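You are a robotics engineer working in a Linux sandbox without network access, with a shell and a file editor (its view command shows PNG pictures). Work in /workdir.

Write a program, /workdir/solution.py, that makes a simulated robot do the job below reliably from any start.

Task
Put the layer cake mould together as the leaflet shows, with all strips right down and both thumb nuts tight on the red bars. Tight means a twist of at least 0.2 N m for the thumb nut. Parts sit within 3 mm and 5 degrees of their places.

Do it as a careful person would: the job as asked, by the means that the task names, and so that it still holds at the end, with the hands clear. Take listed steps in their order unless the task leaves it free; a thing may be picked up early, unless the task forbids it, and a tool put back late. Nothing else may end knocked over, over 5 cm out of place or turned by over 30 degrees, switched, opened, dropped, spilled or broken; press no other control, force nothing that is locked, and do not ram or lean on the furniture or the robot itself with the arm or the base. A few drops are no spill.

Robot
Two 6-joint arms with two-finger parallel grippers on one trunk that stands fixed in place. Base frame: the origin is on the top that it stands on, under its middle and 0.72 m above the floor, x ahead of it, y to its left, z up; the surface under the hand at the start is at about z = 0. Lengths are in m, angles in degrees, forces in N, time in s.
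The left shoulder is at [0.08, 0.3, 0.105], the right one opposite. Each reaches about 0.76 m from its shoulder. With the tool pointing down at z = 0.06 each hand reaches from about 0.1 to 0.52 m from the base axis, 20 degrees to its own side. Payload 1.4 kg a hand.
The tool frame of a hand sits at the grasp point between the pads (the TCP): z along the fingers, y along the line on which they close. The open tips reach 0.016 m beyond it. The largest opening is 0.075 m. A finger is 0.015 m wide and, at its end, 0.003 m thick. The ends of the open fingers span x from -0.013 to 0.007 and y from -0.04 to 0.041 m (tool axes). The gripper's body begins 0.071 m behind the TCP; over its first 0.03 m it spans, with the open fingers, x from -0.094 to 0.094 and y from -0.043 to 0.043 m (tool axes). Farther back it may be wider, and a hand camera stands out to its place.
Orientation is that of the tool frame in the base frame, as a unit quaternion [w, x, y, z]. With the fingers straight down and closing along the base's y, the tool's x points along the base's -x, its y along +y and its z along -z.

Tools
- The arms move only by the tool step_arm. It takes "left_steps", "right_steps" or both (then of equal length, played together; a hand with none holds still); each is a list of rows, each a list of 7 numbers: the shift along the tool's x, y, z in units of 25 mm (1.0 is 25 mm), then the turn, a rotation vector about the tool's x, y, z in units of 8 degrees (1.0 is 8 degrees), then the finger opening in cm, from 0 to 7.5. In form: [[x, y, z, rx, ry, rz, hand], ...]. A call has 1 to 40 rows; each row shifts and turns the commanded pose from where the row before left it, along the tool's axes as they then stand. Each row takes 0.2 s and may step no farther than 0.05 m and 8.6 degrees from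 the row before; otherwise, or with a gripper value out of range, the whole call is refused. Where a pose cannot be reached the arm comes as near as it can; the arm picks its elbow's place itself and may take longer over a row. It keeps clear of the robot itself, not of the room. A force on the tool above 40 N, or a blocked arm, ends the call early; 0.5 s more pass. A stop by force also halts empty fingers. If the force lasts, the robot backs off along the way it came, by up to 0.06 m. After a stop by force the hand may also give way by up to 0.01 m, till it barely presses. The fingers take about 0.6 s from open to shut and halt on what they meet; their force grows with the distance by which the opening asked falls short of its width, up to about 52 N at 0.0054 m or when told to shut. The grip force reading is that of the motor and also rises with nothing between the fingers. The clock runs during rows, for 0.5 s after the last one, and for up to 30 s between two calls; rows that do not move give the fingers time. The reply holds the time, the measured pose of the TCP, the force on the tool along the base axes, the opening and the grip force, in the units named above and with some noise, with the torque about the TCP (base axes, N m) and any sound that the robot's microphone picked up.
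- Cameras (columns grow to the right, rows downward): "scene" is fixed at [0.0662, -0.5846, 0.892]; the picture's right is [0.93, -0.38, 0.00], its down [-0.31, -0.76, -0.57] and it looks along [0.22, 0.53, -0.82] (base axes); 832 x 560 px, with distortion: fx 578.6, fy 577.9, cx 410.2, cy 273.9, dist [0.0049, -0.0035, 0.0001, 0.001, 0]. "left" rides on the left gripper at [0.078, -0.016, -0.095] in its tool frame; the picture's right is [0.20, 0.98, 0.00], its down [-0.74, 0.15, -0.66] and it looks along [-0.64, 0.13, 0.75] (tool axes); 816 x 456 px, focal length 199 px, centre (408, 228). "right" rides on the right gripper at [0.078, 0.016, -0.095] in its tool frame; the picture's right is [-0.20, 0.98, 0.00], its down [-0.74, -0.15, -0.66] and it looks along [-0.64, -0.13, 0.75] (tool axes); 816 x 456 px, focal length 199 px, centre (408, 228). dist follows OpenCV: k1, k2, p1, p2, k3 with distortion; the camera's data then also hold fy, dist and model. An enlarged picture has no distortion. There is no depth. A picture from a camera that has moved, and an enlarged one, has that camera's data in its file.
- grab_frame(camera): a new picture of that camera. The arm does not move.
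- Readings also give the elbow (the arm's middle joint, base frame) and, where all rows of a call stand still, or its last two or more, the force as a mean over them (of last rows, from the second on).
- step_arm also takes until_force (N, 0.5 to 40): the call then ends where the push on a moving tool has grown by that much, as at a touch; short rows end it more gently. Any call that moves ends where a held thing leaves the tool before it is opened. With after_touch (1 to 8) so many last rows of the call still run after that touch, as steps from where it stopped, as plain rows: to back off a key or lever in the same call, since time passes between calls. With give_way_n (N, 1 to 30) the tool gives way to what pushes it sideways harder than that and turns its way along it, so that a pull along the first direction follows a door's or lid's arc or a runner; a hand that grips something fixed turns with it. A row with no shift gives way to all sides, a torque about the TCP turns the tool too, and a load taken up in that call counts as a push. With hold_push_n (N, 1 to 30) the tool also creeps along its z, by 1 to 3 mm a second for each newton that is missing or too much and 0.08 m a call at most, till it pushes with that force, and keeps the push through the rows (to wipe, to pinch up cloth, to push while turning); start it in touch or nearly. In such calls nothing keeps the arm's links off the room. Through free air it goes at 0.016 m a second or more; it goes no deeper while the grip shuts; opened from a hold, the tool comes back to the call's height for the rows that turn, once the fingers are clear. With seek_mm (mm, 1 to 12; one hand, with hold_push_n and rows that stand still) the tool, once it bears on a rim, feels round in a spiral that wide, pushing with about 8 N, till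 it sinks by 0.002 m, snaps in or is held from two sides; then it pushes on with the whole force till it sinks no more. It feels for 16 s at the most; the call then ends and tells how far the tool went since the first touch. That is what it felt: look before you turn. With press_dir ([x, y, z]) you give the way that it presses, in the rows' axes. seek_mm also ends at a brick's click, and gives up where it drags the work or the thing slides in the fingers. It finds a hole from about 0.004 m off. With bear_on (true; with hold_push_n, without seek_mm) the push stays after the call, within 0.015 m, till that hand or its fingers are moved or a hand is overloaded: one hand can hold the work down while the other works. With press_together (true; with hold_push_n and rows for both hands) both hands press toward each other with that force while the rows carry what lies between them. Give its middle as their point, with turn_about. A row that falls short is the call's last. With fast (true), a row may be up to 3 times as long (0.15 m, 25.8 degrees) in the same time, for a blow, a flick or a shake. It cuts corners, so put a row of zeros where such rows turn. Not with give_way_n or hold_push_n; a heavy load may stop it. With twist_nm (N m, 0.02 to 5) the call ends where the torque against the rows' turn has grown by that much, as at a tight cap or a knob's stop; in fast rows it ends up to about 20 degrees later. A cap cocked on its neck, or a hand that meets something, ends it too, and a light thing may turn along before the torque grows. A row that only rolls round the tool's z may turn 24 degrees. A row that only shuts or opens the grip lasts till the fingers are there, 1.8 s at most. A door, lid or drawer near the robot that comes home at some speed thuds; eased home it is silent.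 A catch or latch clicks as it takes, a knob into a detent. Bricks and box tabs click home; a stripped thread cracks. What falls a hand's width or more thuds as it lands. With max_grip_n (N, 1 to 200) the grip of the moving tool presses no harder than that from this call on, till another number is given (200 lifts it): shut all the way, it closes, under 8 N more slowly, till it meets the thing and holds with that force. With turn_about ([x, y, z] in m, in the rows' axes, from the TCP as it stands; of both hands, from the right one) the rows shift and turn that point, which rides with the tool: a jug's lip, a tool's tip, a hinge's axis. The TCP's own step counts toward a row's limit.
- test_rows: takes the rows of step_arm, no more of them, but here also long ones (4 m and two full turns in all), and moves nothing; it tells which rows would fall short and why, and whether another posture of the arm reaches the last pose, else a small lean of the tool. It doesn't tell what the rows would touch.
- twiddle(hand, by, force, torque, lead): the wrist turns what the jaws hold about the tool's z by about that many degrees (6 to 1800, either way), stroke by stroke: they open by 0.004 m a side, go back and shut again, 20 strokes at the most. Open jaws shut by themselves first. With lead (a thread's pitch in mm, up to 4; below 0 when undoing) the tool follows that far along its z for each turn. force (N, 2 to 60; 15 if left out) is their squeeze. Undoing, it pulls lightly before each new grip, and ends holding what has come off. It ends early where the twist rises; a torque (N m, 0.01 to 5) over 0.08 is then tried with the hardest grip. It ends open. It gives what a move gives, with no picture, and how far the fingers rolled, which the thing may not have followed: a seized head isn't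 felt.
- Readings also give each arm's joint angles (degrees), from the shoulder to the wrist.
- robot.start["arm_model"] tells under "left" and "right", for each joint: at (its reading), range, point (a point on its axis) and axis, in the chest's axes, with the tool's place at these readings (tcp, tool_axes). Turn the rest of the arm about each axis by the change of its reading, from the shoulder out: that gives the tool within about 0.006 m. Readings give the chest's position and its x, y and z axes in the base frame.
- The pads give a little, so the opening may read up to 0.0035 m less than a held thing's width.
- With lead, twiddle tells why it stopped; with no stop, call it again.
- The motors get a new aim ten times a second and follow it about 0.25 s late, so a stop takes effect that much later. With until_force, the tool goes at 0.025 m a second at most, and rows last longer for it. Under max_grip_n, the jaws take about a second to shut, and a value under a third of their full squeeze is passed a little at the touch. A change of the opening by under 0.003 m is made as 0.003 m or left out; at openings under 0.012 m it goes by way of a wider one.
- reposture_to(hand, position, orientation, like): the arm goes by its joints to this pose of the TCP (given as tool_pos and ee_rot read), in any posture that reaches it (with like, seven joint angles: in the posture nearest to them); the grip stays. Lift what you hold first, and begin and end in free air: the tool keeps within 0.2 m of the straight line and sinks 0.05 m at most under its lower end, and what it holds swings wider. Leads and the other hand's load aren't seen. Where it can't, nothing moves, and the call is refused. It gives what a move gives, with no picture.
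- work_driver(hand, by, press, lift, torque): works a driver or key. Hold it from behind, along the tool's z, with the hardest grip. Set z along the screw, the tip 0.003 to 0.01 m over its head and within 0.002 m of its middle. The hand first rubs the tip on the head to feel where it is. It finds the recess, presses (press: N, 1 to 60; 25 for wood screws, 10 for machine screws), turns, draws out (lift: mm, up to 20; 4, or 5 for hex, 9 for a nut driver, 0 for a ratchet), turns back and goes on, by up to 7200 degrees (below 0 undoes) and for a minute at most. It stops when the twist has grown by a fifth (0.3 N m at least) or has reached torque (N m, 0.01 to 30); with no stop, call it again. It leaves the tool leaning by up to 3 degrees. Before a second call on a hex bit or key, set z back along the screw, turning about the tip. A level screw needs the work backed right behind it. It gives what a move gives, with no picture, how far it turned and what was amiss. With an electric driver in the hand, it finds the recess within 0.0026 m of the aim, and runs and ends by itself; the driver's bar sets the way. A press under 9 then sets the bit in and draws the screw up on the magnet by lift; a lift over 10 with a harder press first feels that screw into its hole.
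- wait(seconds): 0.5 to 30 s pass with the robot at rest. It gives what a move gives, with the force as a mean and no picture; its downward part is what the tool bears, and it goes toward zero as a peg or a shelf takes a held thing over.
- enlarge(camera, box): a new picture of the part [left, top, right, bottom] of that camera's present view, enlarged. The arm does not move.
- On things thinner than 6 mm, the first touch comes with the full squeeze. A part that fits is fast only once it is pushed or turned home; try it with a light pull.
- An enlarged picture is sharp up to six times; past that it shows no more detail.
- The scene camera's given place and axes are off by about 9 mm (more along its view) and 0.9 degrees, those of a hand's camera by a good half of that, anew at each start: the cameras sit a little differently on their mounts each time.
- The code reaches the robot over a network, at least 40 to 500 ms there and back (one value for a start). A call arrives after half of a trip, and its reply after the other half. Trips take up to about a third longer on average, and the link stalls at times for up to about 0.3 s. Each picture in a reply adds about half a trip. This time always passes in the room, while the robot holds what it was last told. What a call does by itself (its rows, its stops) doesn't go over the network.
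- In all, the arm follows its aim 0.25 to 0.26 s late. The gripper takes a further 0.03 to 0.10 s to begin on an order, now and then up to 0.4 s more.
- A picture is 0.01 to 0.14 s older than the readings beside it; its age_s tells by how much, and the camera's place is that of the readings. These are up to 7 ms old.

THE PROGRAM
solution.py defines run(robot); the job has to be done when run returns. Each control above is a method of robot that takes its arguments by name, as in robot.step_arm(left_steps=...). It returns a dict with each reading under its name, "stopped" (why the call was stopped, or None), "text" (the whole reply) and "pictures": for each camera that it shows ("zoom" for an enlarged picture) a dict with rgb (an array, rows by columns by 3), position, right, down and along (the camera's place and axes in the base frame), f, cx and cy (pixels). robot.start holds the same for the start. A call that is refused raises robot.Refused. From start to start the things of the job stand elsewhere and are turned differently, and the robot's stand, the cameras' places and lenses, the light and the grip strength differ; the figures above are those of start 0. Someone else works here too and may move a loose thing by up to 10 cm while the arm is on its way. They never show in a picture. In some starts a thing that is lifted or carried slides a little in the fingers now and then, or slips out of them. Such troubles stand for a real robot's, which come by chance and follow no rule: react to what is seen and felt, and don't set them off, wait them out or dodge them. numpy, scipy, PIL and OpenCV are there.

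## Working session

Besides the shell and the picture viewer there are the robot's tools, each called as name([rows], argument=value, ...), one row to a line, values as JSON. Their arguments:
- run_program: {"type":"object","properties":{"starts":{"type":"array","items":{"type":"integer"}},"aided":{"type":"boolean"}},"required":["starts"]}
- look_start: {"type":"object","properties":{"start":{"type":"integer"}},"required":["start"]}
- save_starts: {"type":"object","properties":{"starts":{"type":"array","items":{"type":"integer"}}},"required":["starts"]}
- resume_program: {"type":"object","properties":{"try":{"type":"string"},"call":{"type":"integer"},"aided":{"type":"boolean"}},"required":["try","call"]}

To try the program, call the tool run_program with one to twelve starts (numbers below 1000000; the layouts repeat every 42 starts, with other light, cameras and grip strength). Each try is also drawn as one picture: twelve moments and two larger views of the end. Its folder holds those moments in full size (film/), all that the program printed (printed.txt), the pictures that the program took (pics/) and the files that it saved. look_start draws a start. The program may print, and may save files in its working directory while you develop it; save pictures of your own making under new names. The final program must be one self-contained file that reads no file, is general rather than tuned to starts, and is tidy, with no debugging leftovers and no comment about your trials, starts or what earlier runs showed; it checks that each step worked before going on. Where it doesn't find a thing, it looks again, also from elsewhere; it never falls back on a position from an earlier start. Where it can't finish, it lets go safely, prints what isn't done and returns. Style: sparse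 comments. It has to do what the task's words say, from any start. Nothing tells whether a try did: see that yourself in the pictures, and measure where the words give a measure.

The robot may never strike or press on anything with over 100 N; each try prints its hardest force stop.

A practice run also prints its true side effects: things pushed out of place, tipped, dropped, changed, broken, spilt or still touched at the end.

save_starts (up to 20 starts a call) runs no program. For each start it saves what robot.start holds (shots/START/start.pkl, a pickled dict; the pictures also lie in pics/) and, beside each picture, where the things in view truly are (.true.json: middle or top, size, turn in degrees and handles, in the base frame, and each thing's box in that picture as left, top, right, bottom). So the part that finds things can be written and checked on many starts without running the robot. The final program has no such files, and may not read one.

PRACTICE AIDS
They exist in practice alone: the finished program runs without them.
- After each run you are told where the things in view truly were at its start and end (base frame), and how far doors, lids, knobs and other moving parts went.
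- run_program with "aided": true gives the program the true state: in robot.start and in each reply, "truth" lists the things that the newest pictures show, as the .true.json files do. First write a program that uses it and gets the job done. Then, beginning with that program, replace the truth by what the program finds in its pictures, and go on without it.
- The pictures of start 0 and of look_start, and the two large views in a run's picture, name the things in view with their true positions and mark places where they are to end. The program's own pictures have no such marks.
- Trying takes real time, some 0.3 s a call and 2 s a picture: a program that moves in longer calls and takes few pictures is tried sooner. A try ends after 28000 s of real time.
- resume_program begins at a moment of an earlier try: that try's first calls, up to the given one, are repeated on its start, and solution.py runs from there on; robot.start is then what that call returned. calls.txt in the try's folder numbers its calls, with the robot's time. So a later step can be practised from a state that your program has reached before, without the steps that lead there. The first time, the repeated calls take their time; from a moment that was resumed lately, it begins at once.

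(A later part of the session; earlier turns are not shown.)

```bash
cd /workdir; tail -n 60 runs/062_start116/log.txt | cut -c1-260; echo ------; tail -n 60 runs/063_start116/log.txt | cut -c1-260
```

```text
[ 610 1078.8] bar clamp bar off [ 0.34  0.07 -0.19  0.17  0.01  0.12] F [ 6.9 -1.6  2. ] gap 44.2 truth [0.361, 0.121, 0.055] -143.0 0 [0.047, 0.063]
[ 610 1078.8]   settle left [-1.02 -0.28 -0.9   0.05 -0.43 -0.44]
[ 611 1081.5]   grip left 0 gap 26.9 59.0
[ 612 1088.6]   follow left miss [ 0.13  0.49 -0.31  0.24  0.09 -0.29] [ 0.35 -0.78 -1.3  -0.43  0.02 -0.42] F [ 4.3 -3.6  1.3] gap 26.9
[ 613 1089.9]   grip left 44 gap 44.2 0.0
[ 614 1094.0]   follow left miss [-0.09 -0.04 -0.05  0.21 -0.24 -0.27] [ 0.06 -0.8   0.58  0.2  -0.18 -0.18] F [ 4.5 -0.6  1.7] gap 44.2
[ 615 1094.0]   confirm left base plate blur 6.8 sup 0.78 chi 3 moved [ 0.1   0.03 -0.    0.    0.   -0.02] b0.63/179 c0.79/166 t0.82/108 l0.81/83 l0.71/57 l0.76/108 l0.50/54 c0.84/148 c0.79/47 c0.80/182
[ 615 1094.0] stroke thumb nut off [-0.34 -0.22  0.99 -0.02 -0.61 -0.28] F [ 4.5 -0.6  1.7] gap 44.2 truth [0.361, 0.122, 0.072] 60.0 0 [0.064, 0.08]
[ 615 1094.0] bar clamp bar off [ 0.33  0.06 -0.19  0.17  0.01  0.13] F [ 4.5 -0.6  1.7] gap 44.2 truth [0.362, 0.121, 0.055] -143.0 0 [0.047, 0.063]
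[ 615 1094.0]   settle left [-0.08 -0.44 -0.14  0.14 -0.18 -0.2 ]
[ 616 1096.3]   grip left 0 gap 26.9 59.7
[ 617 1103.4]   follow left miss [ 0.22  0.18 -0.08  0.09  0.1  -0.61] [ 0.9  -0.84 -0.59 -0.21 -0.06 -0.82] F [ 5.3 -4.2  0.2] gap 26.9
[ 618 1104.7]   grip left 44 gap 44.2 0.1
[ 619 1109.0]   follow left miss [ 0.06 -0.14  0.1  -0.12 -0.    0.22] [-0.32  0.05  0.34 -0.14 -0.06  0.16] F [ 1.5 -1.2  0.4] gap 44.2
[ 620 1109.0]   confirm left base plate blur 10.0 sup 0.79 chi 2 moved [-0.08  0.11 -0.    0.    0.   -0.04] b0.67/180 c0.79/167 t0.81/108 l0.84/84 l0.69/57 l0.75/108 l0.57/54 c0.84/147 c0.81/48 c0.81/182
[ 620 1109.0] stroke thumb nut off [-0.31 -0.2   0.24  0.03 -0.62 -0.28] F [ 1.5 -1.2  0.4] gap 44.2 truth [0.361, 0.122, 0.071] -165.0 0 [0.063, 0.079]
[ 620 1109.0] bar clamp bar off [ 0.32  0.05 -0.2   0.17  0.01  0.12] F [ 1.5 -1.2  0.4] gap 44.2 truth [0.362, 0.122, 0.055] -143.0 0 [0.047, 0.063]
[ 620 1109.0]   settle left [ 0.03  0.02 -0.5  -0.1  -0.05  0.12]
[ 621 1111.7]   grip left 0 gap 26.9 58.9
[ 622 1119.8] TEXT step_arm stopped in row 26 (left hand): the torque grew by the amount asked; the commanded pose is now the measured one []
[ 622 1119.8]   follow left miss [  1.12  -6.74   8.78  -1.67   0.49 -44.67] [  0.45  -1.61   0.28  -0.29  -0.54 -45.79] F [-0.8  1.8  0.8] gap 26.9
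[ 624 1122.2]   grip left 44 gap 44.2 0.1
[ 625 1125.7]   follow left miss [-0.29 -0.59 -0.26  0.03 -0.51 -0.76] [-0.38  0.93  4.85 -0.57 -0.77 -0.47] F [ 3.8 -1.8  1.9] gap 44.2
[ 626 1125.7]   confirm left base plate blur 9.6 sup 0.78 chi 1 moved [-0.04 -0.01 -0.   -0.    0.   -0.05] b0.59/181 c0.78/167 t0.80/109 l0.84/80 l0.63/55 l0.76/103 l0.52/49 c0.84/144 c0.80/42 c0.76/182
[ 626 1125.7] stroke thumb nut off [-0.29 -0.18 -0.31  0.15 -0.54 -0.28] F [ 3.8 -1.8  1.9] gap 44.2 truth [0.361, 0.122, 0.071] 16.0 0 [0.063, 0.079]
[ 626 1125.7] bar clamp bar off [ 0.32  0.04 -0.2   0.16  0.01  0.03] F [ 3.8 -1.8  1.9] gap 44.2 truth [0.362, 0.122, 0.055] -143.0 0 [0.047, 0.063]
[ 627 1129.2]   settle left [-0.62  0.96  0.67 -0.21 -0.23 -0.87]
[ 628 1130.4]   grip left 0 gap 27.5 59.4
[ 629 1131.9] TEXT step_arm stopped in row 4 (left hand): the torque grew by the amount asked; the commanded pose is now the measured one []
[ 629 1131.9]   follow left miss [  14.11   -0.24   -0.01   -0.25   -0.12 -210.76] [ -0.88   0.13   0.73  -0.03  -0.48 135.12] F [ 2.7 -1.   0.7] gap 26.9
[ 631 1134.3]   grip left 44 gap 43.8 0.0
[ 632 1136.0]   follow left miss [ 0.09  0.27 -0.46  0.27 -0.01 -0.52] [-0.79  0.29  0.5   0.08  0.02 -0.61] F [-0.5 -0.1 -2.4] gap 43.8
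[ 633 1138.7]   follow left miss [ 0.06  0.13 -0.27  0.13  0.04 -0.44] [-0.4   0.15  0.48 -0.03  0.04 -0.5 ] F [-0.6 -0.5 -3.2] gap 43.8
[ 634 1140.9]   swing left [  45.   15.   52.   78.   90. -105.] miss [ 0.11 -0.27  0.1  -0.02  0.2   0.1 ] sag [0. 0. 0. 0. 0. 0.]
[ 635 1142.0]   follow left miss [ 0.07 -0.28  0.24 -0.17  0.01  0.11] [ 0.48 -0.11  1.14  0.21 -0.03  0.04] F [ 2.5 -2.5  2.6] gap 43.8
[ 636 1142.0]   confirm left base plate blur 1.5 sup 0.72 chi 16 moved [ 0.15  0.09 -0.01 -0.   -0.    0.07] b0.61/430 c0.81/193 c0.58/180 t0.80/110 t0.69/115 l0.75/107 l0.68/125 l0.73/107 l0.67/124 c0.57/177 c0.70/192 c0.72/158
[ 637 1145.5]   swing left [  0. -25. 112.  55.  90. -15.] miss [-0.12 -0.08  0.28 -0.33 -0.09  0.09] sag [0. 0. 0. 0. 0. 0.]
[ 638 1146.6]   follow left miss [ 0.07  0.37 -0.28 -0.06  0.02  0.1 ] [ 1.41 -0.05 -0.7  -0.04 -0.04  0.04] F [ 1.6 -1.4  0.9] gap 43.8
[ 639 1146.6]   confirm left base plate blur 1.3 sup 0.80 chi 31 moved [-1.77 -0.32 -0.   -0.01  0.   -0.01] b0.65/254 c0.87/193 c0.86/194 t0.74/124 t0.79/118 l0.83/134 l0.88/134 l0.85/130 l0.84/125 c0.77/169 c0.79/151 c0.57/121
[ 640 1148.9]   swing left [-30. -25. 113.  75.  90.   0.] miss [-0.12 -0.5  -0.19  0.3  -0.08  0.09] sag [0. 0. 0. 0. 0. 0.]
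[ 641 1150.0]   follow left miss [-0.01  0.28 -0.02  0.01  0.11 -0.  ] [ 0.14 -0.39 -0.69  0.11 -0.27  0.02] F [ 1.1 -1.4 -2.1] gap 43.8
[ 642 1152.6]   swing right [ 30.  15.  52.  78.  90. -15.] miss [ 0.02  0.06 -0.12  0.5   0.19 -0.2 ] sag [0. 0. 0. 0. 0. 0.]
[ 643 1153.7]   follow right miss [-0.15 -0.26  0.33 -0.09 -0.22  0.01] [-0.87  0.15  0.46  0.14  0.05 -0.14] F [ 0.6 -0.4  0.9] gap 44.2
[ 644 1153.7]   confirm right base plate blur 1.2 sup 0.80 chi 14 moved [-0.16  0.95  0.01 -0.    0.    0.18] b0.76/364 c0.83/191 c0.83/205 t0.77/112 t0.79/117 l0.76/142 l0.78/140 l0.77/140 l0.78/157 c0.74/199 c0.79/200 c0.67/199
[ 645 1157.2]   swing right [45. -5. 67. 78. 90. 75.] miss [ 0.22 -0.06 -0.12 -0.67  0.19  0.1 ] sag [0. 0. 0. 0. 0. 0.]
[ 646 1158.3]   follow right miss [ 0.02  0.25 -0.07 -0.14 -0.01  0.01] [ 0.08 -0.92 -1.37 -0.04 -0.03  0.01] F [-0.5 -0.9 -3.6] gap 44.2
[ 647 1158.3]   confirm right base plate blur 0.9 sup 0.75 chi 7 moved [-0.06 -0.18 -0.   -0.   -0.   -0.05] b0.65/374 c0.74/205 c0.84/147 t0.79/114 t0.82/111 l0.69/129 l0.75/131 l0.73/134 l0.80/137 c0.66/201 c0.72/201 c0.70/202
[ 647 1158.3] inspected 0.85 long strip off [ 1.05  0.45 -0.04  0.48 -0.05  0.14] F [-0.5 -0.9 -3.6] gap 44.2 truth [0.469, 0.092, 0.031] 127.0 0 [0.009, 0.053]
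[ 647 1158.3] inspected 0.83 long strip off [-0.03  0.19 -0.18  0.01 -0.05  0.27] F [-0.5 -0.9 -3.6] gap 44.2 truth [0.433, 0.065, 0.031] 127.0 0 [0.009, 0.053]
[ 647 1158.3] inspected 0.84 long strip off [ 0.66  0.11 -0.36 -0.12  0.01  0.16] F [-0.5 -0.9 -3.6] gap 44.2 truth [0.361, 0.011, 0.031] 127.0 0 [0.009, 0.053]
[ 647 1158.3] inspected 0.88 long strip off [ 0.61  0.18 -0.23 -0.02 -0.13  0.21] F [-0.5 -0.9 -3.6] gap 44.2 truth [0.397, 0.038, 0.031] 127.0 0 [0.009, 0.053]
[ 647 1158.3] inspected 0.72 cross strip off [-0.14 -1.61 -0.88 -0.19  0.08  0.02] F [-0.5 -0.9 -3.6] gap 44.2 truth [0.381, 0.096, 0.033] 37.0 0 [0.013, 0.053]
[ 647 1158.3] inspected 0.79 cross strip off [ 0.35 -0.03 -1.11 -0.27 -0.22  0.02] F [-0.5 -0.9 -3.6] gap 44.2 truth [0.448, 0.008, 0.033] -143.0 0 [0.013, 0.053]
[ 647 1158.3] inspected 0.77 cross strip off [ 0.03 -1.39 -0.76 -0.39  0.01 -0.04] F [-0.5 -0.9 -3.6] gap 44.2 truth [0.415, 0.051, 0.033] 37.0 0 [0.013, 0.053]
[ 647 1158.3] inspected 0.86 clamp bar off [ 0.07 -0.89 -0.63  0.25  0.14 -0.04] F [-0.5 -0.9 -3.6] gap 44.2 truth [0.362, 0.122, 0.055] -143.0 0 [0.047, 0.063]
[ 647 1158.3] inspected 0.87 clamp bar off [ 0.35  0.56 -0.5   0.11  0.08  0.22] F [-0.5 -0.9 -3.6] gap 44.2 truth [0.467, -0.017, 0.055] -143.0 0 [0.047, 0.063]
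[ 647 1158.3] inspected 0.80 thumb nut off [ 0.03  0.09 -0.39  0.48  0.12  0.08] F [-0.5 -0.9 -3.6] gap 44.2 truth [0.467, -0.018, 0.071] -136.0 0 [0.063, 0.079]
[ 647 1158.3] inspected 0.82 thumb nut off [-0.04 -0.29 -0.4  -0.3  -0.4  -0.26] F [-0.5 -0.9 -3.6] gap 44.2 truth [0.361, 0.122, 0.071] 14.0 0 [0.063, 0.079]
[ 648 1161.1]   swing right [-30. -25. 113.  75.  90.   0.] miss [ 0.01  0.07 -0.    0.14 -0.61  0.1 ] sag [0. 0. 0. 0. 0. 0.]
[ 649 1162.2]   follow right miss [ 0.11  0.27 -0.42  0.02  0.09  0.  ] [ 1.76  0.02  0.85 -0.07  0.14  0.1 ] F [ 0.4  0.7 -1. ] gap 44.2
------
[ 483  810.5]   confirm right base plate blur 1.3 sup 0.78 chi 1 moved [-0.01  0.01  0.    0.   -0.   -0.02] b0.66/201 c0.78/181 c0.83/127 t0.77/109 l0.80/126 l0.79/45 l0.64/89 l0.73/122 c0.74/122 c0.79/70 c0.69/119
[ 483  810.5] stroke thumb nut off [-0.63  0.02  0.29  0.2   1.68  0.06] F [4.4 3.9 1.2] gap 44.2 truth [0.447, -0.024, 0.072] 121.0 0 [0.064, 0.08]
[ 483  810.5] bar clamp bar off [-0.27 -0.27  0.02  0.32  0.08 -0.15] F [4.4 3.9 1.2] gap 44.2 truth [0.447, -0.024, 0.055] -149.0 0 [0.047, 0.063]
[ 483  810.5]   settle right [-1.19 -1.77 -0.98  0.34 -0.02 -0.02]
[ 484  812.7] SEND n2 dt2.2 cmd [ 37.51  45.96  44.49  80.68  76.48 -72.8 ] c-q [ 0.24 -0.89  0.24  0.06 -0.43 -0.41] sag [ 0.07 -0.24 -0.42  0.59 -0.04 -0.3 ] min3 44.5 j3 0.0
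[ 484  812.7]   grip right 0 gap 28.5 59.8
[ 485  817.9] SEND n22 dt5.2 cmd [34.22 47.1  43.95 81.06 96.49 74.55] c-q [ 0.    0.1  -0.36  0.46 -0.21  0.65] sag [ 0.07 -0.24 -0.42  0.59 -0.04 -0.3 ] min3 43.9 j3 0.0
[ 485  817.9]   follow right miss [ 0.18 -0.31  0.66 -0.48 -0.57  0.62] [-3.1  -1.21  0.19  0.32 -0.5  -0.46] F [-5.8 -4.1  0.3] gap 28.5
[ 486  819.1] SEND n2 dt1.2 cmd [34.22 47.1  43.95 81.06 96.49 74.55] c-q [ 0.05 -0.01 -0.16  0.37 -0.13  0.15] sag [ 0.07 -0.24 -0.42  0.59 -0.04 -0.3 ] min3 43.9 j3 0.0
[ 486  819.1]   grip right 44 gap 44.5 0.0
[ 487  822.3] SEND n12 dt3.2 cmd [ 37.49  45.84  44.91  80.52  76.46 -72.83] c-q [ 0.29 -0.7   0.11  0.64 -0.24 -0.52] sag [ 0.07 -0.24 -0.42  0.59 -0.04 -0.3 ] min3 42.0 j3 0.0
[ 487  822.3]   follow right miss [-0.03  0.19 -0.08  0.41  0.2   0.07] [-1.42 -1.3  -0.89  0.43 -0.34 -0.19] F [4.6 4.3 1.6] gap 44.5
[ 488  822.3]   confirm right base plate blur 1.4 sup 0.78 chi 1 moved [-0.01 -0.04  0.    0.   -0.   -0.02] b0.62/201 c0.76/182 c0.85/127 t0.78/107 l0.82/127 l0.78/43 l0.68/89 l0.77/118 c0.66/123 c0.74/71 c0.70/119
[ 488  822.3] stroke thumb nut off [-0.68  0.04 -0.35  0.19  1.82  0.06] F [4.6 4.3 1.6] gap 44.5 truth [0.447, -0.024, 0.071] -29.0 0 [0.063, 0.079]
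[ 488  822.3] bar clamp bar off [-0.28 -0.26  0.02  0.34  0.08 -0.14] F [4.6 4.3 1.6] gap 44.5 truth [0.447, -0.024, 0.055] -149.0 0 [0.047, 0.063]
[ 488  822.3]   settle right [-1.47 -1.48 -1.35  0.46 -0.32 -0.23]
[ 489  824.5] SEND n2 dt2.2 cmd [ 37.49  45.84  44.91  80.52  76.46 -72.83] c-q [ 0.24 -0.67  0.1   0.31 -0.26 -0.53] sag [ 0.06 -0.18 -0.44  0.71  0.02 -0.28] min3 44.9 j3 0.0
[ 489  824.5]   grip right 0 gap 28.8 58.5
[ 490  829.0] TEXT step_arm stopped in row 14 (right hand): the torque grew by the amount asked; the commanded pose is now the measured one []
[ 490  829.0] SEND n22 dt4.5 cmd [35.38 45.7  46.05 72.6  88.91 12.02] c-q [ 0.06 -0.18 -0.44  0.71  0.02 -0.28] sag [ 0.06 -0.18 -0.44  0.71  0.02 -0.28] min3 44.0 j3 0.0
[ 490  829.0]   follow right miss [-0.92  0.79 -1.47  8.21  7.23 62.25] [ -4.5   -2.27   0.25 -11.03  -0.71 -62.34] F [-1.1  0.4  0.2] gap 28.8
[ 491  830.1] SEND n2 dt1.1 cmd [35.38 45.7  46.05 72.6  88.91 12.02] c-q [ 0.07 -0.18 -0.44  0.71  0.02 -0.38] sag [ 0.06 -0.18 -0.44  0.71  0.02 -0.28] min3 46.0 j3 0.0
[ 492  831.4] SEND n2 dt1.3 cmd [35.38 45.7  46.05 72.6  88.91 12.02] c-q [ 0.06 -0.17 -0.54  0.7   0.02  0.12] sag [ 0.06 -0.18 -0.44  0.71  0.02 -0.28] min3 46.0 j3 0.0
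[ 492  831.4]   grip right 44 gap 43.8 0.0
[ 493  833.7] SEND n8 dt2.3 cmd [ 37.48  45.85  45.06  80.53  76.51 -72.78] c-q [ 0.3  -1.03  0.05  0.51 -0.4   0.12] sag [ 0.06 -0.18 -0.44  0.71  0.02 -0.28] min3 42.2 j3 0.0
[ 493  833.7]   follow right miss [-0.01 -0.2  -0.11  0.15 -0.02  0.69] [ 0.29 -0.73  2.   -0.15  0.06 -0.67] F [7.  3.6 2.9] gap 43.8
[ 494  833.7]   confirm right base plate blur 1.3 sup 0.77 chi 0 moved [ 0.    0.03  0.    0.   -0.    0.03] b0.63/205 c0.77/180 c0.74/132 t0.78/107 l0.80/125 l0.80/41 l0.60/87 l0.77/113 c0.74/113 c0.76/67 c0.68/114
[ 494  833.7] stroke thumb nut off [-0.74  0.04 -0.5   0.22  1.89  0.06] F [7.  3.6 2.9] gap 43.8 truth [0.447, -0.024, 0.071] -116.0 0 [0.063, 0.079]
[ 494  833.7] bar clamp bar off [-0.28 -0.25  0.01  0.35  0.08  0.02] F [7.  3.6 2.9] gap 43.8 truth [0.447, -0.025, 0.055] -149.0 0 [0.047, 0.063]
[ 494  833.7]   settle right [ 0.29 -0.63  1.91 -0.14  0.05 -0.63]
[ 495  835.8] SEND n2 dt2.1 cmd [ 37.48  45.85  45.06  80.53  76.51 -72.78] c-q [ 0.31 -0.52 -0.76  0.99 -0.41  0.12] sag [ 0.06 -0.24 -0.47  0.75  0.01 -0.1 ] min3 45.1 j3 0.0
[ 495  835.8]   grip right 0 gap 28.8 58.9
[ 496  837.0] TEXT step_arm stopped in row 3 (right hand): the torque grew by the amount asked; the commanded pose is now the measured one []
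[ 496  837.0] SEND n52 dt1.2 cmd [ 37.15  46.65  44.63  80.66  77.01 -72.1 ] c-q [ 0.06 -0.24 -0.47  0.75  0.01 -0.1 ] sag [ 0.06 -0.24 -0.47  0.75  0.01 -0.1 ] min3 43.9 j3 0.0
[ 496  837.0]   follow right miss [ -2.7   -0.18  -0.13   0.23  19.12 146.5 ] [  -5.55   -1.46    3.37  -25.86    0.23 -147.42] F [1.4 1.4 1.2] gap 28.8
[ 497  838.1] SEND n2 dt1.1 cmd [ 37.15  46.65  44.63  80.66  77.01 -72.1 ] c-q [ 0.06 -0.24 -0.48  0.75  0.01 -0.1 ] sag [ 0.06 -0.24 -0.47  0.75  0.01 -0.1 ] min3 44.6 j3 0.0
[ 498  839.4] SEND n2 dt1.3 cmd [ 37.15  46.65  44.63  80.66  77.01 -72.1 ] c-q [ 0.08 -0.25 -0.61  0.72  0.   -0.01] sag [ 0.06 -0.24 -0.47  0.75  0.01 -0.1 ] min3 44.6 j3 0.0
[ 498  839.4]   grip right 44 gap 43.8 0.0
[ 499  840.7] SEND n3 dt1.3 cmd [ 37.05  48.46  39.29  84.77  77.01 -72.23] c-q [-0.04  0.83 -2.26  4.18  0.01 -0.53] sag [ 0.06 -0.24 -0.47  0.75  0.01 -0.1 ] min3 39.3 j3 0.0
[ 499  840.7] EXCEPTION Traceback (most recent call last):
  File "/workdir/dev/harness.py", line 139, in start
    try: body(tap)
         ~~~~^^^^^
  File "solution.py", line 13, in body
    job.screw(*job.snap)
    ~~~~~~~~~^^^^^^^^^^^
  File "/workdir/dev/harness.py", line 65, in g
    r=f(self,*a,**k)
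  File "/workdir/dev/core.py", line 1807, in screw
    return hand.rise(12)
           ~~~~~~~~~^^^^
  File "/workdir/dev/core.py", line 855, in rise
    self.follow(self.straight(raised(self.tool.world(), height)[0]), 6)
    ~~~~~~~~~~~^^^^^^^^^^^^^^^^^^^^^^^^^^^^^^^^^^^^^^^^^^^^^^^^^^^^^^^^
  File "/workdir/dev/harness.py", line 65, in g
    r=f(self,*a,**k)
  File "/workdir/dev/core.py", line 834, in follow
    raise Trouble(stopped or f"the {self.side} arm was held up")
core.Trouble: the right arm was held up
```

```bash
cd /workdir; grep -n "SNAPSHOT\|PRINT\|plan stroke\|offsets\|TRUTH" runs/062_start116/log.txt | cut -c1-250 | tail -30; echo; awk '/\[ 401/,/\[ 430/' runs/062_start116/log.txt | cut -c1-230 | head -60
```

```text
124:[  69   98.8] SNAPSHOT install
171:[ 106  165.8] SNAPSHOT install
214:[ 139  221.0] SNAPSHOT install
257:[ 172  269.2] SNAPSHOT install
306:[ 208  323.9] SNAPSHOT install
357:[ 247  385.0] SNAPSHOT install
410:[ 287  449.3] SNAPSHOT install
459:[ 325  506.4] SNAPSHOT install
504:[ 359  554.8] SNAPSHOT install
513:[ 367  577.4] TRUTH moved thumb nut [536. 276.   8.] -45.0 0 was [array([468., 263.,   8.]), array([425., 396.,   8.])]
517:[ 367  577.4] PRINT Once more: the thumb nut is not where it was
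518:[ 367  577.4] SNAPSHOT recover
519:[ 369  580.4] SNAPSHOT install
560:[ 401  624.2] SNAPSHOT screw
561:[ 401  624.2] plan stroke right 16 lean 10
594:[ 429  682.9] TRUTH moved mould base plate [402.  51.  39.] 122.0 0 was [399.  51.  39.]
603:[ 436  699.5] TRUTH moved mould base plate [406.  51.  39.] 124.0 0 was [array([399.,  51.,  39.]), array([402.,  51.,  39.])]
611:[ 442  716.2] PRINT Once more: the right arm was held up
612:[ 442  716.2] SNAPSHOT recover
613:[ 444  718.4] SNAPSHOT screw
614:[ 444  718.4] plan stroke right 16 lean 20
618:[ 448  724.0] TRUTH moved mould base plate [412.  52.  39.] 126.0 0 was [array([399.,  51.,  39.]), array([402.,  51.,  39.]), array([406.,  51.,  39.])]
622:[ 450  729.5] PRINT Once more: the right arm was held up
623:[ 450  729.5] SNAPSHOT recover
624:[ 452  731.8] SNAPSHOT screw
625:[ 452  731.8] plan stroke right 15 lean 25
629:[ 456  737.5] TRUTH moved mould base plate [415.  53.  39.] 128.0 0 was [array([399.,  51.,  39.]), array([402.,  51.,  39.]), array([406.,  51.,  39.]), array([412.,  52.,  39.])]
733:[ 532  906.2] SNAPSHOT install
775:[ 565  957.1] SNAPSHOT screw
776:[ 565  957.1] plan stroke left 24 lean 0

[ 401  624.2]   confirm right base plate blur 1.0 sup 0.76 chi 3 moved [ 0.28  0.16 -0.    0.   -0.   -0.05] b0.73/324 c0.79/224 c0.85/186 t0.74/75 l0.75/114 l0.75/132 l0.64/67 l0.60/137 c0.69/148 c0.73/147 c0.68/172
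[ 401  624.2]   track thumb nut moved [-0.06  0.07  0.    0.13  0.03 -0.  ] 0.82/117 0.75/76
[ 401  624.2] released thumb nut off [-0.16  0.17  7.37  0.13  0.07  0.06] F [-4.6  3.2 -1.9] gap 44.2 truth [0.444, -0.025, 0.078] -92.0 0 [0.07, 0.086]
[ 401  624.2] SNAPSHOT screw
[ 401  624.2] plan stroke right 16 lean 10
[ 402  627.6]   follow left miss [-0.01  0.19  0.61 -0.04 -0.02 -0.02] [-3.86  0.05 -3.55 -0.06 -0.75  0.02] F [-4.9  4.3 -2.6] gap 44.2
[ 403  629.3]   swing left [-30. -25. 113.  75.  90.   0.] miss [-0.02  0.07  0.11 -0.05 -0.48  0.5 ] sag [0. 0. 0. 0. 0. 0.]
[ 404  630.4]   follow left miss [ 0.15  0.09 -0.27 -0.05 -0.05 -0.01] [ 1.33  0.55  0.68 -0.08  0.23 -0.16] F [1.8 0.  2.4] gap 44.2
[ 405  632.0]   swing right [35.43 39.91 48.05 71.72 87.71  6.97] miss [-0.08  0.   -1.13  1.26 -0.19 -0.03] sag [0. 0. 0. 0. 0. 0.]
[ 406  633.1]   follow right miss [-0.03 -0.21  0.42  0.    0.19 -0.03] [-1.36  0.95  0.   -0.22 -0.2   0.  ] F [-6.5 -4.4 -3.7] gap 44.2
[ 407  633.1]   confirm right base plate blur 1.7 sup 0.74 chi 5 moved [-0.39  0.06 -0.   -0.    0.   -0.1 ] b0.60/225 c0.78/193 c0.82/165 t0.81/108 l0.59/116 l0.62/106 l0.55/103 l0.77/58 c0.70/139 c0.81/132 c0.30/131
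[ 408  635.6]   follow right miss [-0.03  0.99 -1.07  0.52 -0.02 -0.02] [ 0.72  0.12 -3.07 -0.03 -0.44 -0.01] F [3.2 2.6 2.4] gap 44.2
[ 409  637.8]   follow right miss [ 0.05 -0.19 -0.99  0.2   0.01  0.07] [ 2.21  2.25  5.34 -0.91  0.28  0.16] F [-6.7 -4.4 -4.6] gap 44.2
[ 410  637.8]   confirm right base plate blur 1.2 sup 0.75 chi 34 moved [-1.46 -0.18  0.02 -0.    0.    0.07] b0.61/210 c0.75/189 c0.73/131 t0.76/112 l0.78/116 l0.75/41 l0.69/85 l0.77/113 c0.71/106 c0.72/56 c0.68/117
[ 410  637.8] stroke thumb nut off [-0.21  0.09  7.31  0.24  0.22  0.06] F [-6.7 -4.4 -4.6] gap 44.2 truth [0.444, -0.025, 0.078] -92.0 0 [0.07, 0.086]
[ 410  637.8] bar clamp bar off [-0.22 -0.4   0.1   0.02  0.03  0.06] F [-6.7 -4.4 -4.6] gap 44.2 truth [0.444, -0.025, 0.055] -149.0 0 [0.047, 0.063]
[ 412  643.5]   settle right [-2.19 -1.94 -3.39  0.64 -0.39 -0.09]
[ 413  644.8]   grip right 0 gap 26.9 58.7
[ 414  649.9]   follow right miss [-0.03  0.26  0.29  0.19 -0.96  0.5 ] [-3.44  0.64 -2.42 -0.43 -1.12 -0.42] F [-1.5 -1.1  0.6] gap 26.6
[ 415  651.2]   grip right 44 gap 43.8 0.1
[ 416  654.3]   follow right miss [-0.13 -0.26  0.7  -0.03 -0.2  -0.41] [-1.27 -1.66 -0.85  0.42  0.07  0.2 ] F [7.9 4.7 2.4] gap 43.8
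[ 417  654.3]   confirm right base plate blur 1.4 sup 0.76 chi 22 moved [-0.13  0.78  0.01 -0.    0.    0.5 ] b0.65/203 c0.76/193 c0.83/127 t0.77/111 l0.79/121 l0.82/47 l0.53/91 l0.72/129 c0.82/119 c0.81/69 c0.70/124
[ 417  654.3] stroke thumb nut off [-0.23  0.02  6.77  0.27  0.35  0.06] F [7.9 4.7 2.4] gap 43.8 truth [0.445, -0.024, 0.078] 119.0 0 [0.07, 0.086]
[ 417  654.3] bar clamp bar off [-0.2  -0.39  0.08  0.05  0.03 -0.01] F [7.9 4.7 2.4] gap 43.8 truth [0.446, -0.024, 0.055] -149.0 0 [0.047, 0.063]
[ 417  654.3]   settle right [ 0.12  0.35 -0.99  0.49  0.22  0.87]
[ 418  656.5]   grip right 0 gap 28.5 59.3
[ 419  661.6]   follow right miss [ 0.18 -0.5   0.56 -0.22 -0.21  0.78] [-2.02 -0.3   1.77  0.23 -0.16 -0.62] F [-1.4 -1.5  0.1] gap 28.5
[ 420  662.9]   grip right 44 gap 44.5 0.0
[ 421  666.0]   follow right miss [ 0.04  0.16 -1.01  0.45  0.1   0.15] [ 1.01  1.24  2.99 -0.39  0.02 -0.04] F [-1.7 -1.3 -1. ] gap 44.5
[ 422  666.0]   confirm right base plate blur 1.4 sup 0.76 chi 2 moved [ 0.11  0.17  0.   -0.   -0.    0.09] b0.60/213 c0.74/191 c0.80/133 t0.80/111 l0.82/119 l0.78/41 l0.58/88 l0.76/117 c0.73/112 c0.76/65 c0.73/119
[ 422  666.0] stroke thumb nut off [-0.28 -0.07  6.3   0.29  0.49  0.06] F [-1.7 -1.3 -1. ] gap 44.5 truth [0.445, -0.024, 0.077] -29.0 0 [0.069, 0.085]
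[ 422  666.0] bar clamp bar off [-0.18 -0.37  0.07  0.09  0.02 -0.02] F [-1.7 -1.3 -1. ] gap 44.5 truth [0.446, -0.024, 0.055] -149.0 0 [0.047, 0.063]
[ 424  671.8]   settle right [-0.69 -1.79 -1.23  0.48 -0.23 -0.18]
[ 425  673.3]   grip right 0 gap 28.5 58.8
[ 426  678.5]   follow right miss [ 0.23 -0.39  1.14 -0.14 -1.28  0.48] [-6.52  1.13 -0.57 -0.18 -1.39 -0.15] F [3.  1.2 2.4] gap 28.5
[ 427  679.8]   grip right 44 gap 44.5 0.0
[ 428  682.9]   follow right miss [ 0.03 -0.2  -0.    0.16  0.1  -0.16] [ 0.07 -0.47  1.58 -0.07 -0.09  0.2 ] F [8.1 4.9 3.4] gap 44.5
[ 429  682.9] TRUTH moved mould base plate [402.  51.  39.] 122.0 0 was [399.  51.  39.]
[ 429  682.9]   confirm right base plate blur 1.4 sup 0.75 chi 22 moved [ 0.61  0.85  0.   -0.   -0.    0.58] b0.62/201 c0.75/189 c0.77/132 t0.78/111 l0.80/121 l0.77/41 l0.49/91 l0.74/123 c0.67/116 c0.74/68 c0.69/123
[ 429  682.9] stroke thumb nut off [-0.31 -0.05  5.68  0.24  0.62  0.07] F [8.1 4.9 3.4] gap 44.5 truth [0.448, -0.024, 0.077] 178.0 0 [0.069, 0.085]
[ 429  682.9] bar clamp bar off [-0.18 -0.35  0.07  0.12  0.03 -0.05] F [8.1 4.9 3.4] gap 44.5 truth [0.448, -0.024, 0.055] -148.0 0 [0.047, 0.063]
[ 431  688.7]   settle right [-1.44 -6.88  1.88  1.16 -0.25 -0.13]
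[ 432  690.0]   grip right 0 gap 26.9 58.7
[ 433  695.1]   follow right miss [ 0.08 -0.74  1.01  0.93 -2.21  0.3 ] [-8.61  4.58  3.29 -0.46 -2.46 -0.03] F [7.  5.5 3.4] gap 26.9
[ 434  696.4]   grip right 44 gap 43.8 0.0
[ 435  699.5]   follow right miss [-0.1   0.03 -0.69  0.71  0.03  0.24] [-0.54 -0.7   2.86  0.02 -0.04 -0.35] F [9.7 7.  2.4] gap 43.8
[ 436  699.5] TRUTH moved mould base plate [406.  51.  39.] 124.0 0 was [array([399.,  51.,  39.]), array([402.,  51.,  39.])]
[ 436  699.5]   confirm right base plate blur 1.4 sup 0.74 chi 156 moved [ 3.63  1.27  0.   -0.   -0.    1.41] b0.57/206 c0.75/193 c0.77/134 t0.80/95 l0.81/120 l0.78/43 l0.47/92 l0.72/122 c0.84/108 c0.75/71 c0.73/122
[ 436  699.5] stroke thumb nut off [-0.31 -0.08  5.26  0.26  0.74  0.07] F [9.7 7.  2.4] gap 43.8 truth [0.454, -0.022, 0.076] 34.0 0 [0.068, 0.084]
[ 436  699.5] bar clamp bar off [-0.17 -0.32  0.06  0.15  0.03 -0.09] F [9.7 7.  2.4] gap 43.8 truth [0.455, -0.022, 0.055] -146.0 0 [0.047, 0.063]
[ 438  705.3]   settle right [ -3.48 -11.92  -1.04   2.63  -0.85  -0.67]
[ 439  706.6]   grip right 0 gap 27.5 58.8
[ 440  711.8]   follow right miss [ 0.24 -0.22  0.81  2.45 -3.13  0.3 ] [-14.94   8.59   1.01  -1.76  -3.93   0.46] F [ 3.   1.8 -0.6] gap 26.9
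[ 441  713.1]   grip right 44 gap 43.8 0.0
[ 442  716.2] PRINT Once more: the right arm was held up
[ 442  716.2] SNAPSHOT recover
[ 444  718.4] SNAPSHOT screw
[ 444  718.4] plan stroke right 16 lean 20
[ 445  721.6]   follow right miss [ 0.07 -0.36 -0.14 -2.36 -0.1  -0.02] [ 4.05 10.5   2.41 -2.66  0.81  0.59] F [6.8 4.9 2.7] gap 43.8
[ 446  722.9]   swing right [35.59 34.95 56.52 62.88 87.68  4.26] miss [-0.08 -0.19 -0.26 -0.03 -0.33  0.06] sag [0. 0. 0. 0. 0. 0.]
```

```bash
cd /workdir; cat runs/064_start116/log.txt | cut -c1-230 | tail -40; echo; cat runs/065_start116/log.txt | cut -c1-230 | tail -50; cat tmp/p2.py | head -70
```

```text
[   0    0.0] [[-148.0, 173.0], [-88.0, 118.0], [0.0, 0.0], [2.0, 175.0], [-88.0, 88.0], [2.0, 178.0], [-118.0, 118.0]]
[   1    1.4]   swing right [  0.   43.   44.6  80.6  77.  -72. ] miss [-0.03  0.78 -2.02  1.79 -0.09 -0.2 ] sag [0. 0. 0. 0. 0. 0.]
[   2    2.5] A [  0.   43.   44.6  80.6  77.  -72. ] [-0.05  0.55 -0.43  0.3  -0.12 -0.1 ]
[   3    3.8] B [  0.    44.    41.95  82.7   77.   -72.  ] [-0.11  0.43 -0.04  2.39 -0.1  -0.1 ] [-10.8   1.1  -6.9] 
[   4    5.1] B [  0.   45.   39.3  84.8  77.  -72. ] [-0.12  1.   -1.3   4.7  -0.19 -0.1 ] [-9.7  0.9 -4.9] ["right joints allow a turn about the tool's z of: [10.0, -40.0]"]
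[   5    6.4] B [  0.   43.   44.6  80.6  77.  -72. ] [-0.14 -1.23  0.87  0.07 -0.19 -0.11] [8.8 1.6 2.3] 
[   6    7.8]   swing right [ 0.  43.  44.6 80.6 90.   0. ] miss [ 0.08  0.12 -0.97  0.02  0.01  0.1 ] sag [0. 0. 0. 0. 0. 0.]
[   7    8.9] A [ 0.  43.  44.6 80.6 90.   0. ] [-0.08  0.18 -1.38  0.25  0.09  0.  ]
[   8   10.1] B [ 0.   44.   41.95 82.7  90.    0.  ] [-0.05  0.71 -0.66  2.38  0.08  0.  ] [-9.7 -1.4 -5.9] 
[   9   11.4] B [ 0.  45.  39.3 84.8 90.   0. ] [ 0.01  1.   -1.22  4.77  0.1   0.  ] [-10.7   0.   -6.1] ["right joints allow a turn about the tool's z of: [120.0, -120.0]"]
[  10   12.7] B [ 0.  43.  44.6 80.6 90.   0. ] [-0.   -1.47  1.13  0.12  0.1  -0.  ] [8.6 0.2 2.6] 
[  11   14.1]   swing right [  0.   43.   44.6  76.   77.  -72. ] miss [ 0.03 -0.4  -0.29 -0.29  0.09 -0.2 ] sag [0. 0. 0. 0. 0. 0.]
[  12   15.3] A [  0.   43.   44.6  76.   77.  -72. ] [ 0.01 -0.42 -0.29 -0.27  0.1  -0.09]
[  13   16.6] B [  0.   44.   41.3  76.   77.  -72. ] [-0.06  0.42  0.4  -0.11 -0.01 -0.1 ] [ 3.1 -0.2  2.4] 
[  14   17.9] B [  0.  45.  38.  76.  77. -72.] [ 0.    0.3  -0.22  0.17  0.1  -0.1 ] [5.8 0.1 2.6] ["right joints allow a turn about the tool's z of: [20.0, -40.0]"]
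[  15   19.2] B [  0.   43.   44.6  76.   77.  -72. ] [ 0.08 -0.62  0.1  -0.28  0.11 -0.1 ] [10.4  0.6  3.8] 
[  16   20.2]   swing right [  0.   33.   54.   80.6  77.  -72. ] miss [-0.09  0.03  1.33 -0.39 -0.1   0.2 ] sag [0. 0. 0. 0. 0. 0.]
[  17   21.3] A [  0.   33.   54.   80.6  77.  -72. ] [ 0.03  0.08 -0.51 -0.3  -0.01  0.2 ]
[  18   22.6] B [  0.   33.   54.   82.8  77.  -72. ] [-0.03  0.06 -0.08  0.16 -0.09  0.21] [-2.9  0.6 -1.8] 
[  19   23.9] B [  0.  33.  54.  85.  77. -72.] [ 0.05  0.01  0.05  2.05 -0.02  0.11] [2.  0.5 0.9] ["right joints allow a turn about the tool's z of: [20.0, -40.0]"]
[  20   25.2] B [  0.   33.   54.   80.6  77.  -72. ] [ 0.02  0.07 -0.08 -0.46 -0.01  0.11] [-5.6  1.1 -2.6] 
[  21   26.2]   swing right [  0.   43.   44.6  80.6  77.  -72. ] miss [-0.01  0.03 -1.19  1.09  0.   -0.1 ] sag [0. 0. 0. 0. 0. 0.]
[  22   27.3] A [  0.   43.   44.6  80.6  77.  -72. ] [-0.01 -0.01  0.39  0.29  0.   -0.  ]
[  23   28.6] B [  0.   43.   44.6  82.8  77.  -72. ] [-0.02 -0.03  0.06  1.96  0.01 -0.01] [-3.9  0.3 -3.1] 
[  24   29.9] B [  0.   43.   44.6  85.   77.  -72. ] [-0.08 -0.11 -0.18  3.83 -0.11  0.01] [-1.9 -0.1 -3.5] ["right joints allow a turn about the tool's z of: [10.0, -40.0]"]
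[  25   31.2] B [  0.   43.   44.6  80.6  77.  -72. ] [ 0.01 -0.11 -0.29  0.02 -0.    0.  ] [-4.  0. -2.] 

[   1    1.4]   swing right [-10.  43.  38.  74.  90.   0.] miss [-0.02  0.46 -0.4   1.33 -0.19 -0.  ] sag [0. 0. 0. 0. 0. 0.]
[   6    6.9] LIM right 43 38  77.3/38.8 79.6/38.2 79.8/38.5 80.2/38.4 80.4/38.3
[   7    7.9]   swing right [-10.  43.  41.  74.  90.   0.] miss [-0.13 -0.29 -0.11 -0.31 -0.09 -0.  ] sag [0. 0. 0. 0. 0. 0.]
[  12   13.4] LIM right 43 41  77.7/41.3 79.4/41.2 80.2/41.3 80.5/40.6 80.7/40.9
[  13   14.3]   swing right [-10.  43.  44.  74.  90.   0.] miss [-0.06 -0.5  -0.1  -0.11  0.09  0.  ] sag [0. 0. 0. 0. 0. 0.]
[  18   19.8] LIM right 43 44  77.5/44.5 79.4/44.1 80.8/44.4 81.1/44.2 81.3/44.2
[  19   20.7]   swing right [-10.  40.  47.  74.  90.   0.] miss [ 0.02 -0.47 -0.01 -0.14  0.19  0.  ] sag [0. 0. 0. 0. 0. 0.]
[  24   26.5] LIM right 40 47  77.5/47.3 79.7/47.1 81.3/47.0 81.8/47.3 82.0/47.4
[  25   27.4]   swing right [-10.  37.  50.  74.  90.   0.] miss [ 0.1  -0.41 -0.24 -0.42  0.2  -0.  ] sag [0. 0. 0. 0. 0. 0.]
[  30   33.1] LIM right 37 50  77.4/50.4 79.6/50.4 82.0/50.1 82.2/50.0 82.5/50.1
[  31   34.1]   swing right [-10.  33.  54.  74.  90.   0.] miss [-0.06 -0.04 -0.42  0.1   0.08 -0.1 ] sag [0. 0. 0. 0. 0. 0.]
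[  36   39.6] LIM right 33 54  77.2/54.4 79.9/54.2 81.3/54.1 82.9/54.2 83.2/54.1
[  37   40.5]   swing right [-10.  28.  60.  74.  90.   0.] miss [-0.   -0.17  0.02 -0.3   0.2  -0.1 ] sag [0. 0. 0. 0. 0. 0.]
[  42   46.0] LIM right 28 60  77.7/60.4 79.7/60.2 81.5/60.1 83.6/60.0 84.0/60.0
[  43   47.0]   swing right [-10.  20.  70.  74.  90.   0.] miss [-0.02  0.08 -0.3   0.01  0.11 -0.  ] sag [0. 0. 0. 0. 0. 0.]
[  48   52.4] LIM right 20 70  77.9/70.4 79.9/70.3 81.5/70.2 83.5/70.2 85.0/70.1
[  49   53.7]   swing right [-10.   5.  90.  74.  90.   0.] miss [ 0.15 -0.12  0.2  -0.18  0.07 -0.09] sag [0. 0. 0. 0. 0. 0.]
[  54   59.2] LIM right 5 90  77.9/90.2 79.6/90.2 81.6/90.2 83.7/90.2 86.3/90.2
[  55   60.7]   swing right [-10.  25.  41.  74.  90.   0.] miss [-0.07  0.19 -1.51  0.79  0.39 -0.2 ] sag [0. 0. 0. 0. 0. 0.]
[  60   66.2] LIM right 25 41  77.3/41.4 79.6/41.6 81.5/41.5 83.0/41.3 83.2/41.5
[  61   67.1]   swing right [-10.  25.  47.  74.  90.   0.] miss [-0.08 -0.22  0.29 -0.5  -0.21 -0.2 ] sag [0. 0. 0. 0. 0. 0.]
[  66   72.6] LIM right 25 47  77.6/46.9 79.3/46.7 82.1/46.7 83.3/47.0 83.5/47.4
[  67   73.6]   swing right [-10.  25.  54.  74.  90.   0.] miss [-0.12 -0.42  0.08 -0.41 -0.09 -0.1 ] sag [0. 0. 0. 0. 0. 0.]
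[  72   79.1] LIM right 25 54  77.7/54.3 79.5/54.1 82.0/53.9 83.6/53.9 83.9/53.9
[  73   80.4]   swing left [-10.  43.  38.  74.  90.   0.] miss [ 0.05 -0.61  0.71  0.22 -0.08 -0.  ] sag [0. 0. 0. 0. 0. 0.]
[  78   85.9] LIM left 43 38  77.3/37.7 79.2/38.6 81.5/38.6 83.7/38.1 84.1/37.7
[  79   86.9]   swing left [-10.  40.  47.  74.  90.   0.] miss [ 0.06 -0.41  0.05 -0.25  0.11 -0.  ] sag [0. 0. 0. 0. 0. 0.]
[  84   92.3] LIM left 40 47  77.5/47.6 79.0/47.4 81.9/46.4 84.1/46.9 85.2/47.2
[  85   93.4]   swing left [-10.  28.  60.  74.  90.   0.] miss [-0.02  0.12 -0.07 -0.17  0.11 -0.  ] sag [0. 0. 0. 0. 0. 0.]
[  90   98.9] LIM left 28 60  77.7/60.5 79.4/60.4 81.3/60.4 83.3/60.3 86.2/60.4
[  91  100.0]   swing left [-10.  25.  41.  74.  90.   0.] miss [-0.03 -0.42  0.59 -0.09  0.31 -0.1 ] sag [0. 0. 0. 0. 0. 0.]
[  96  105.7] LIM left 25 41  77.4/40.9 79.3/41.2 81.0/41.8 82.8/41.9 85.8/41.8
from d1 import *
import sys
def world(i,rng=None):
    r=R();r.start=pickle.load(open(f'/workdir/shots/{i}/start.pkl','rb'));B=Planner(r);tr=truth(i)
    for sh in (PLATE,LONG_RACK,CROSS_RACK,BAR,NUT,LEAFLET):
        for b,t in zip([b for b in B.loose if b.shape is sh],[t for t in tr if t['name']==NAMES[sh]]):
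            b.value=upright(t['centre'][0]*1e3,t['centre'][1]*1e3,0,t['yaw']*DEG)
            if sh is LEAFLET: b.value=upright(t['centre'][0]*1e3,t['centre'][1]*1e3,0,((t['yaw']+180)%180-90)*DEG)@upright(-96.5)
    if not B.leaflet.known(): B.leaflet.value=upright(600,B.plate.value[1,3])
    B.overview=View(B.scene,r.start['pictures']['scene'],np.inf)
    for h in B.hands:
        h.arm.q=PARKED.copy()
        if rng: h.arm.value=np.r_[rng.normal(size=6)*[2,1.2,1.5,3,.5,3],np.zeros(6)]*DEG
    return B
def lean(G): return np.arcsin(np.hypot(*G[:2,2]))/DEG
if __name__=='__main__':
  for i in eval(sys.argv[1]):
    B=world(i);s=f'{i:2d} ';t0=time.time()
    for parts in (B.longs,B.crosses,B.bars,B.nuts):
        parts=[p for p in parts if p.known()];places=list(B.places[parts[0].shape]) if parts else [];s+='||'
        while parts:
            costs=np.array([[B.transfer(p,p.world(),pl).cost for pl in places] for p in parts])
            rows,cols=linear_sum_assignment(np.minimum(costs,20));h=costs[rows,cols].argmax()
            part,place=parts.pop(rows[h]),places.pop(cols[h])
            for k in range(3):
                try: m=B.plan(part,place)
                except Trouble: s+=' ***';part.parent,part.value=place;break
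                s+=' %.1f%s%.0f'%(m.cost,m.hand.side[0],lean(m.grip));part.parent,part.value=m.place
                if m.place.base is place.base and norm(m.place.value[:3,3]-place.value[:3,3])<1: break
                s+='>'
            if part.shape is NUT:
                try: h,G=B.stroke(part,place);s+='(%s %d %.0f)'%(h.side[0],len(G),lean(G[0]))
                except Trouble: s+='(***)'
    print(s,'%.0f'%(time.time()-t0),flush=True)
```

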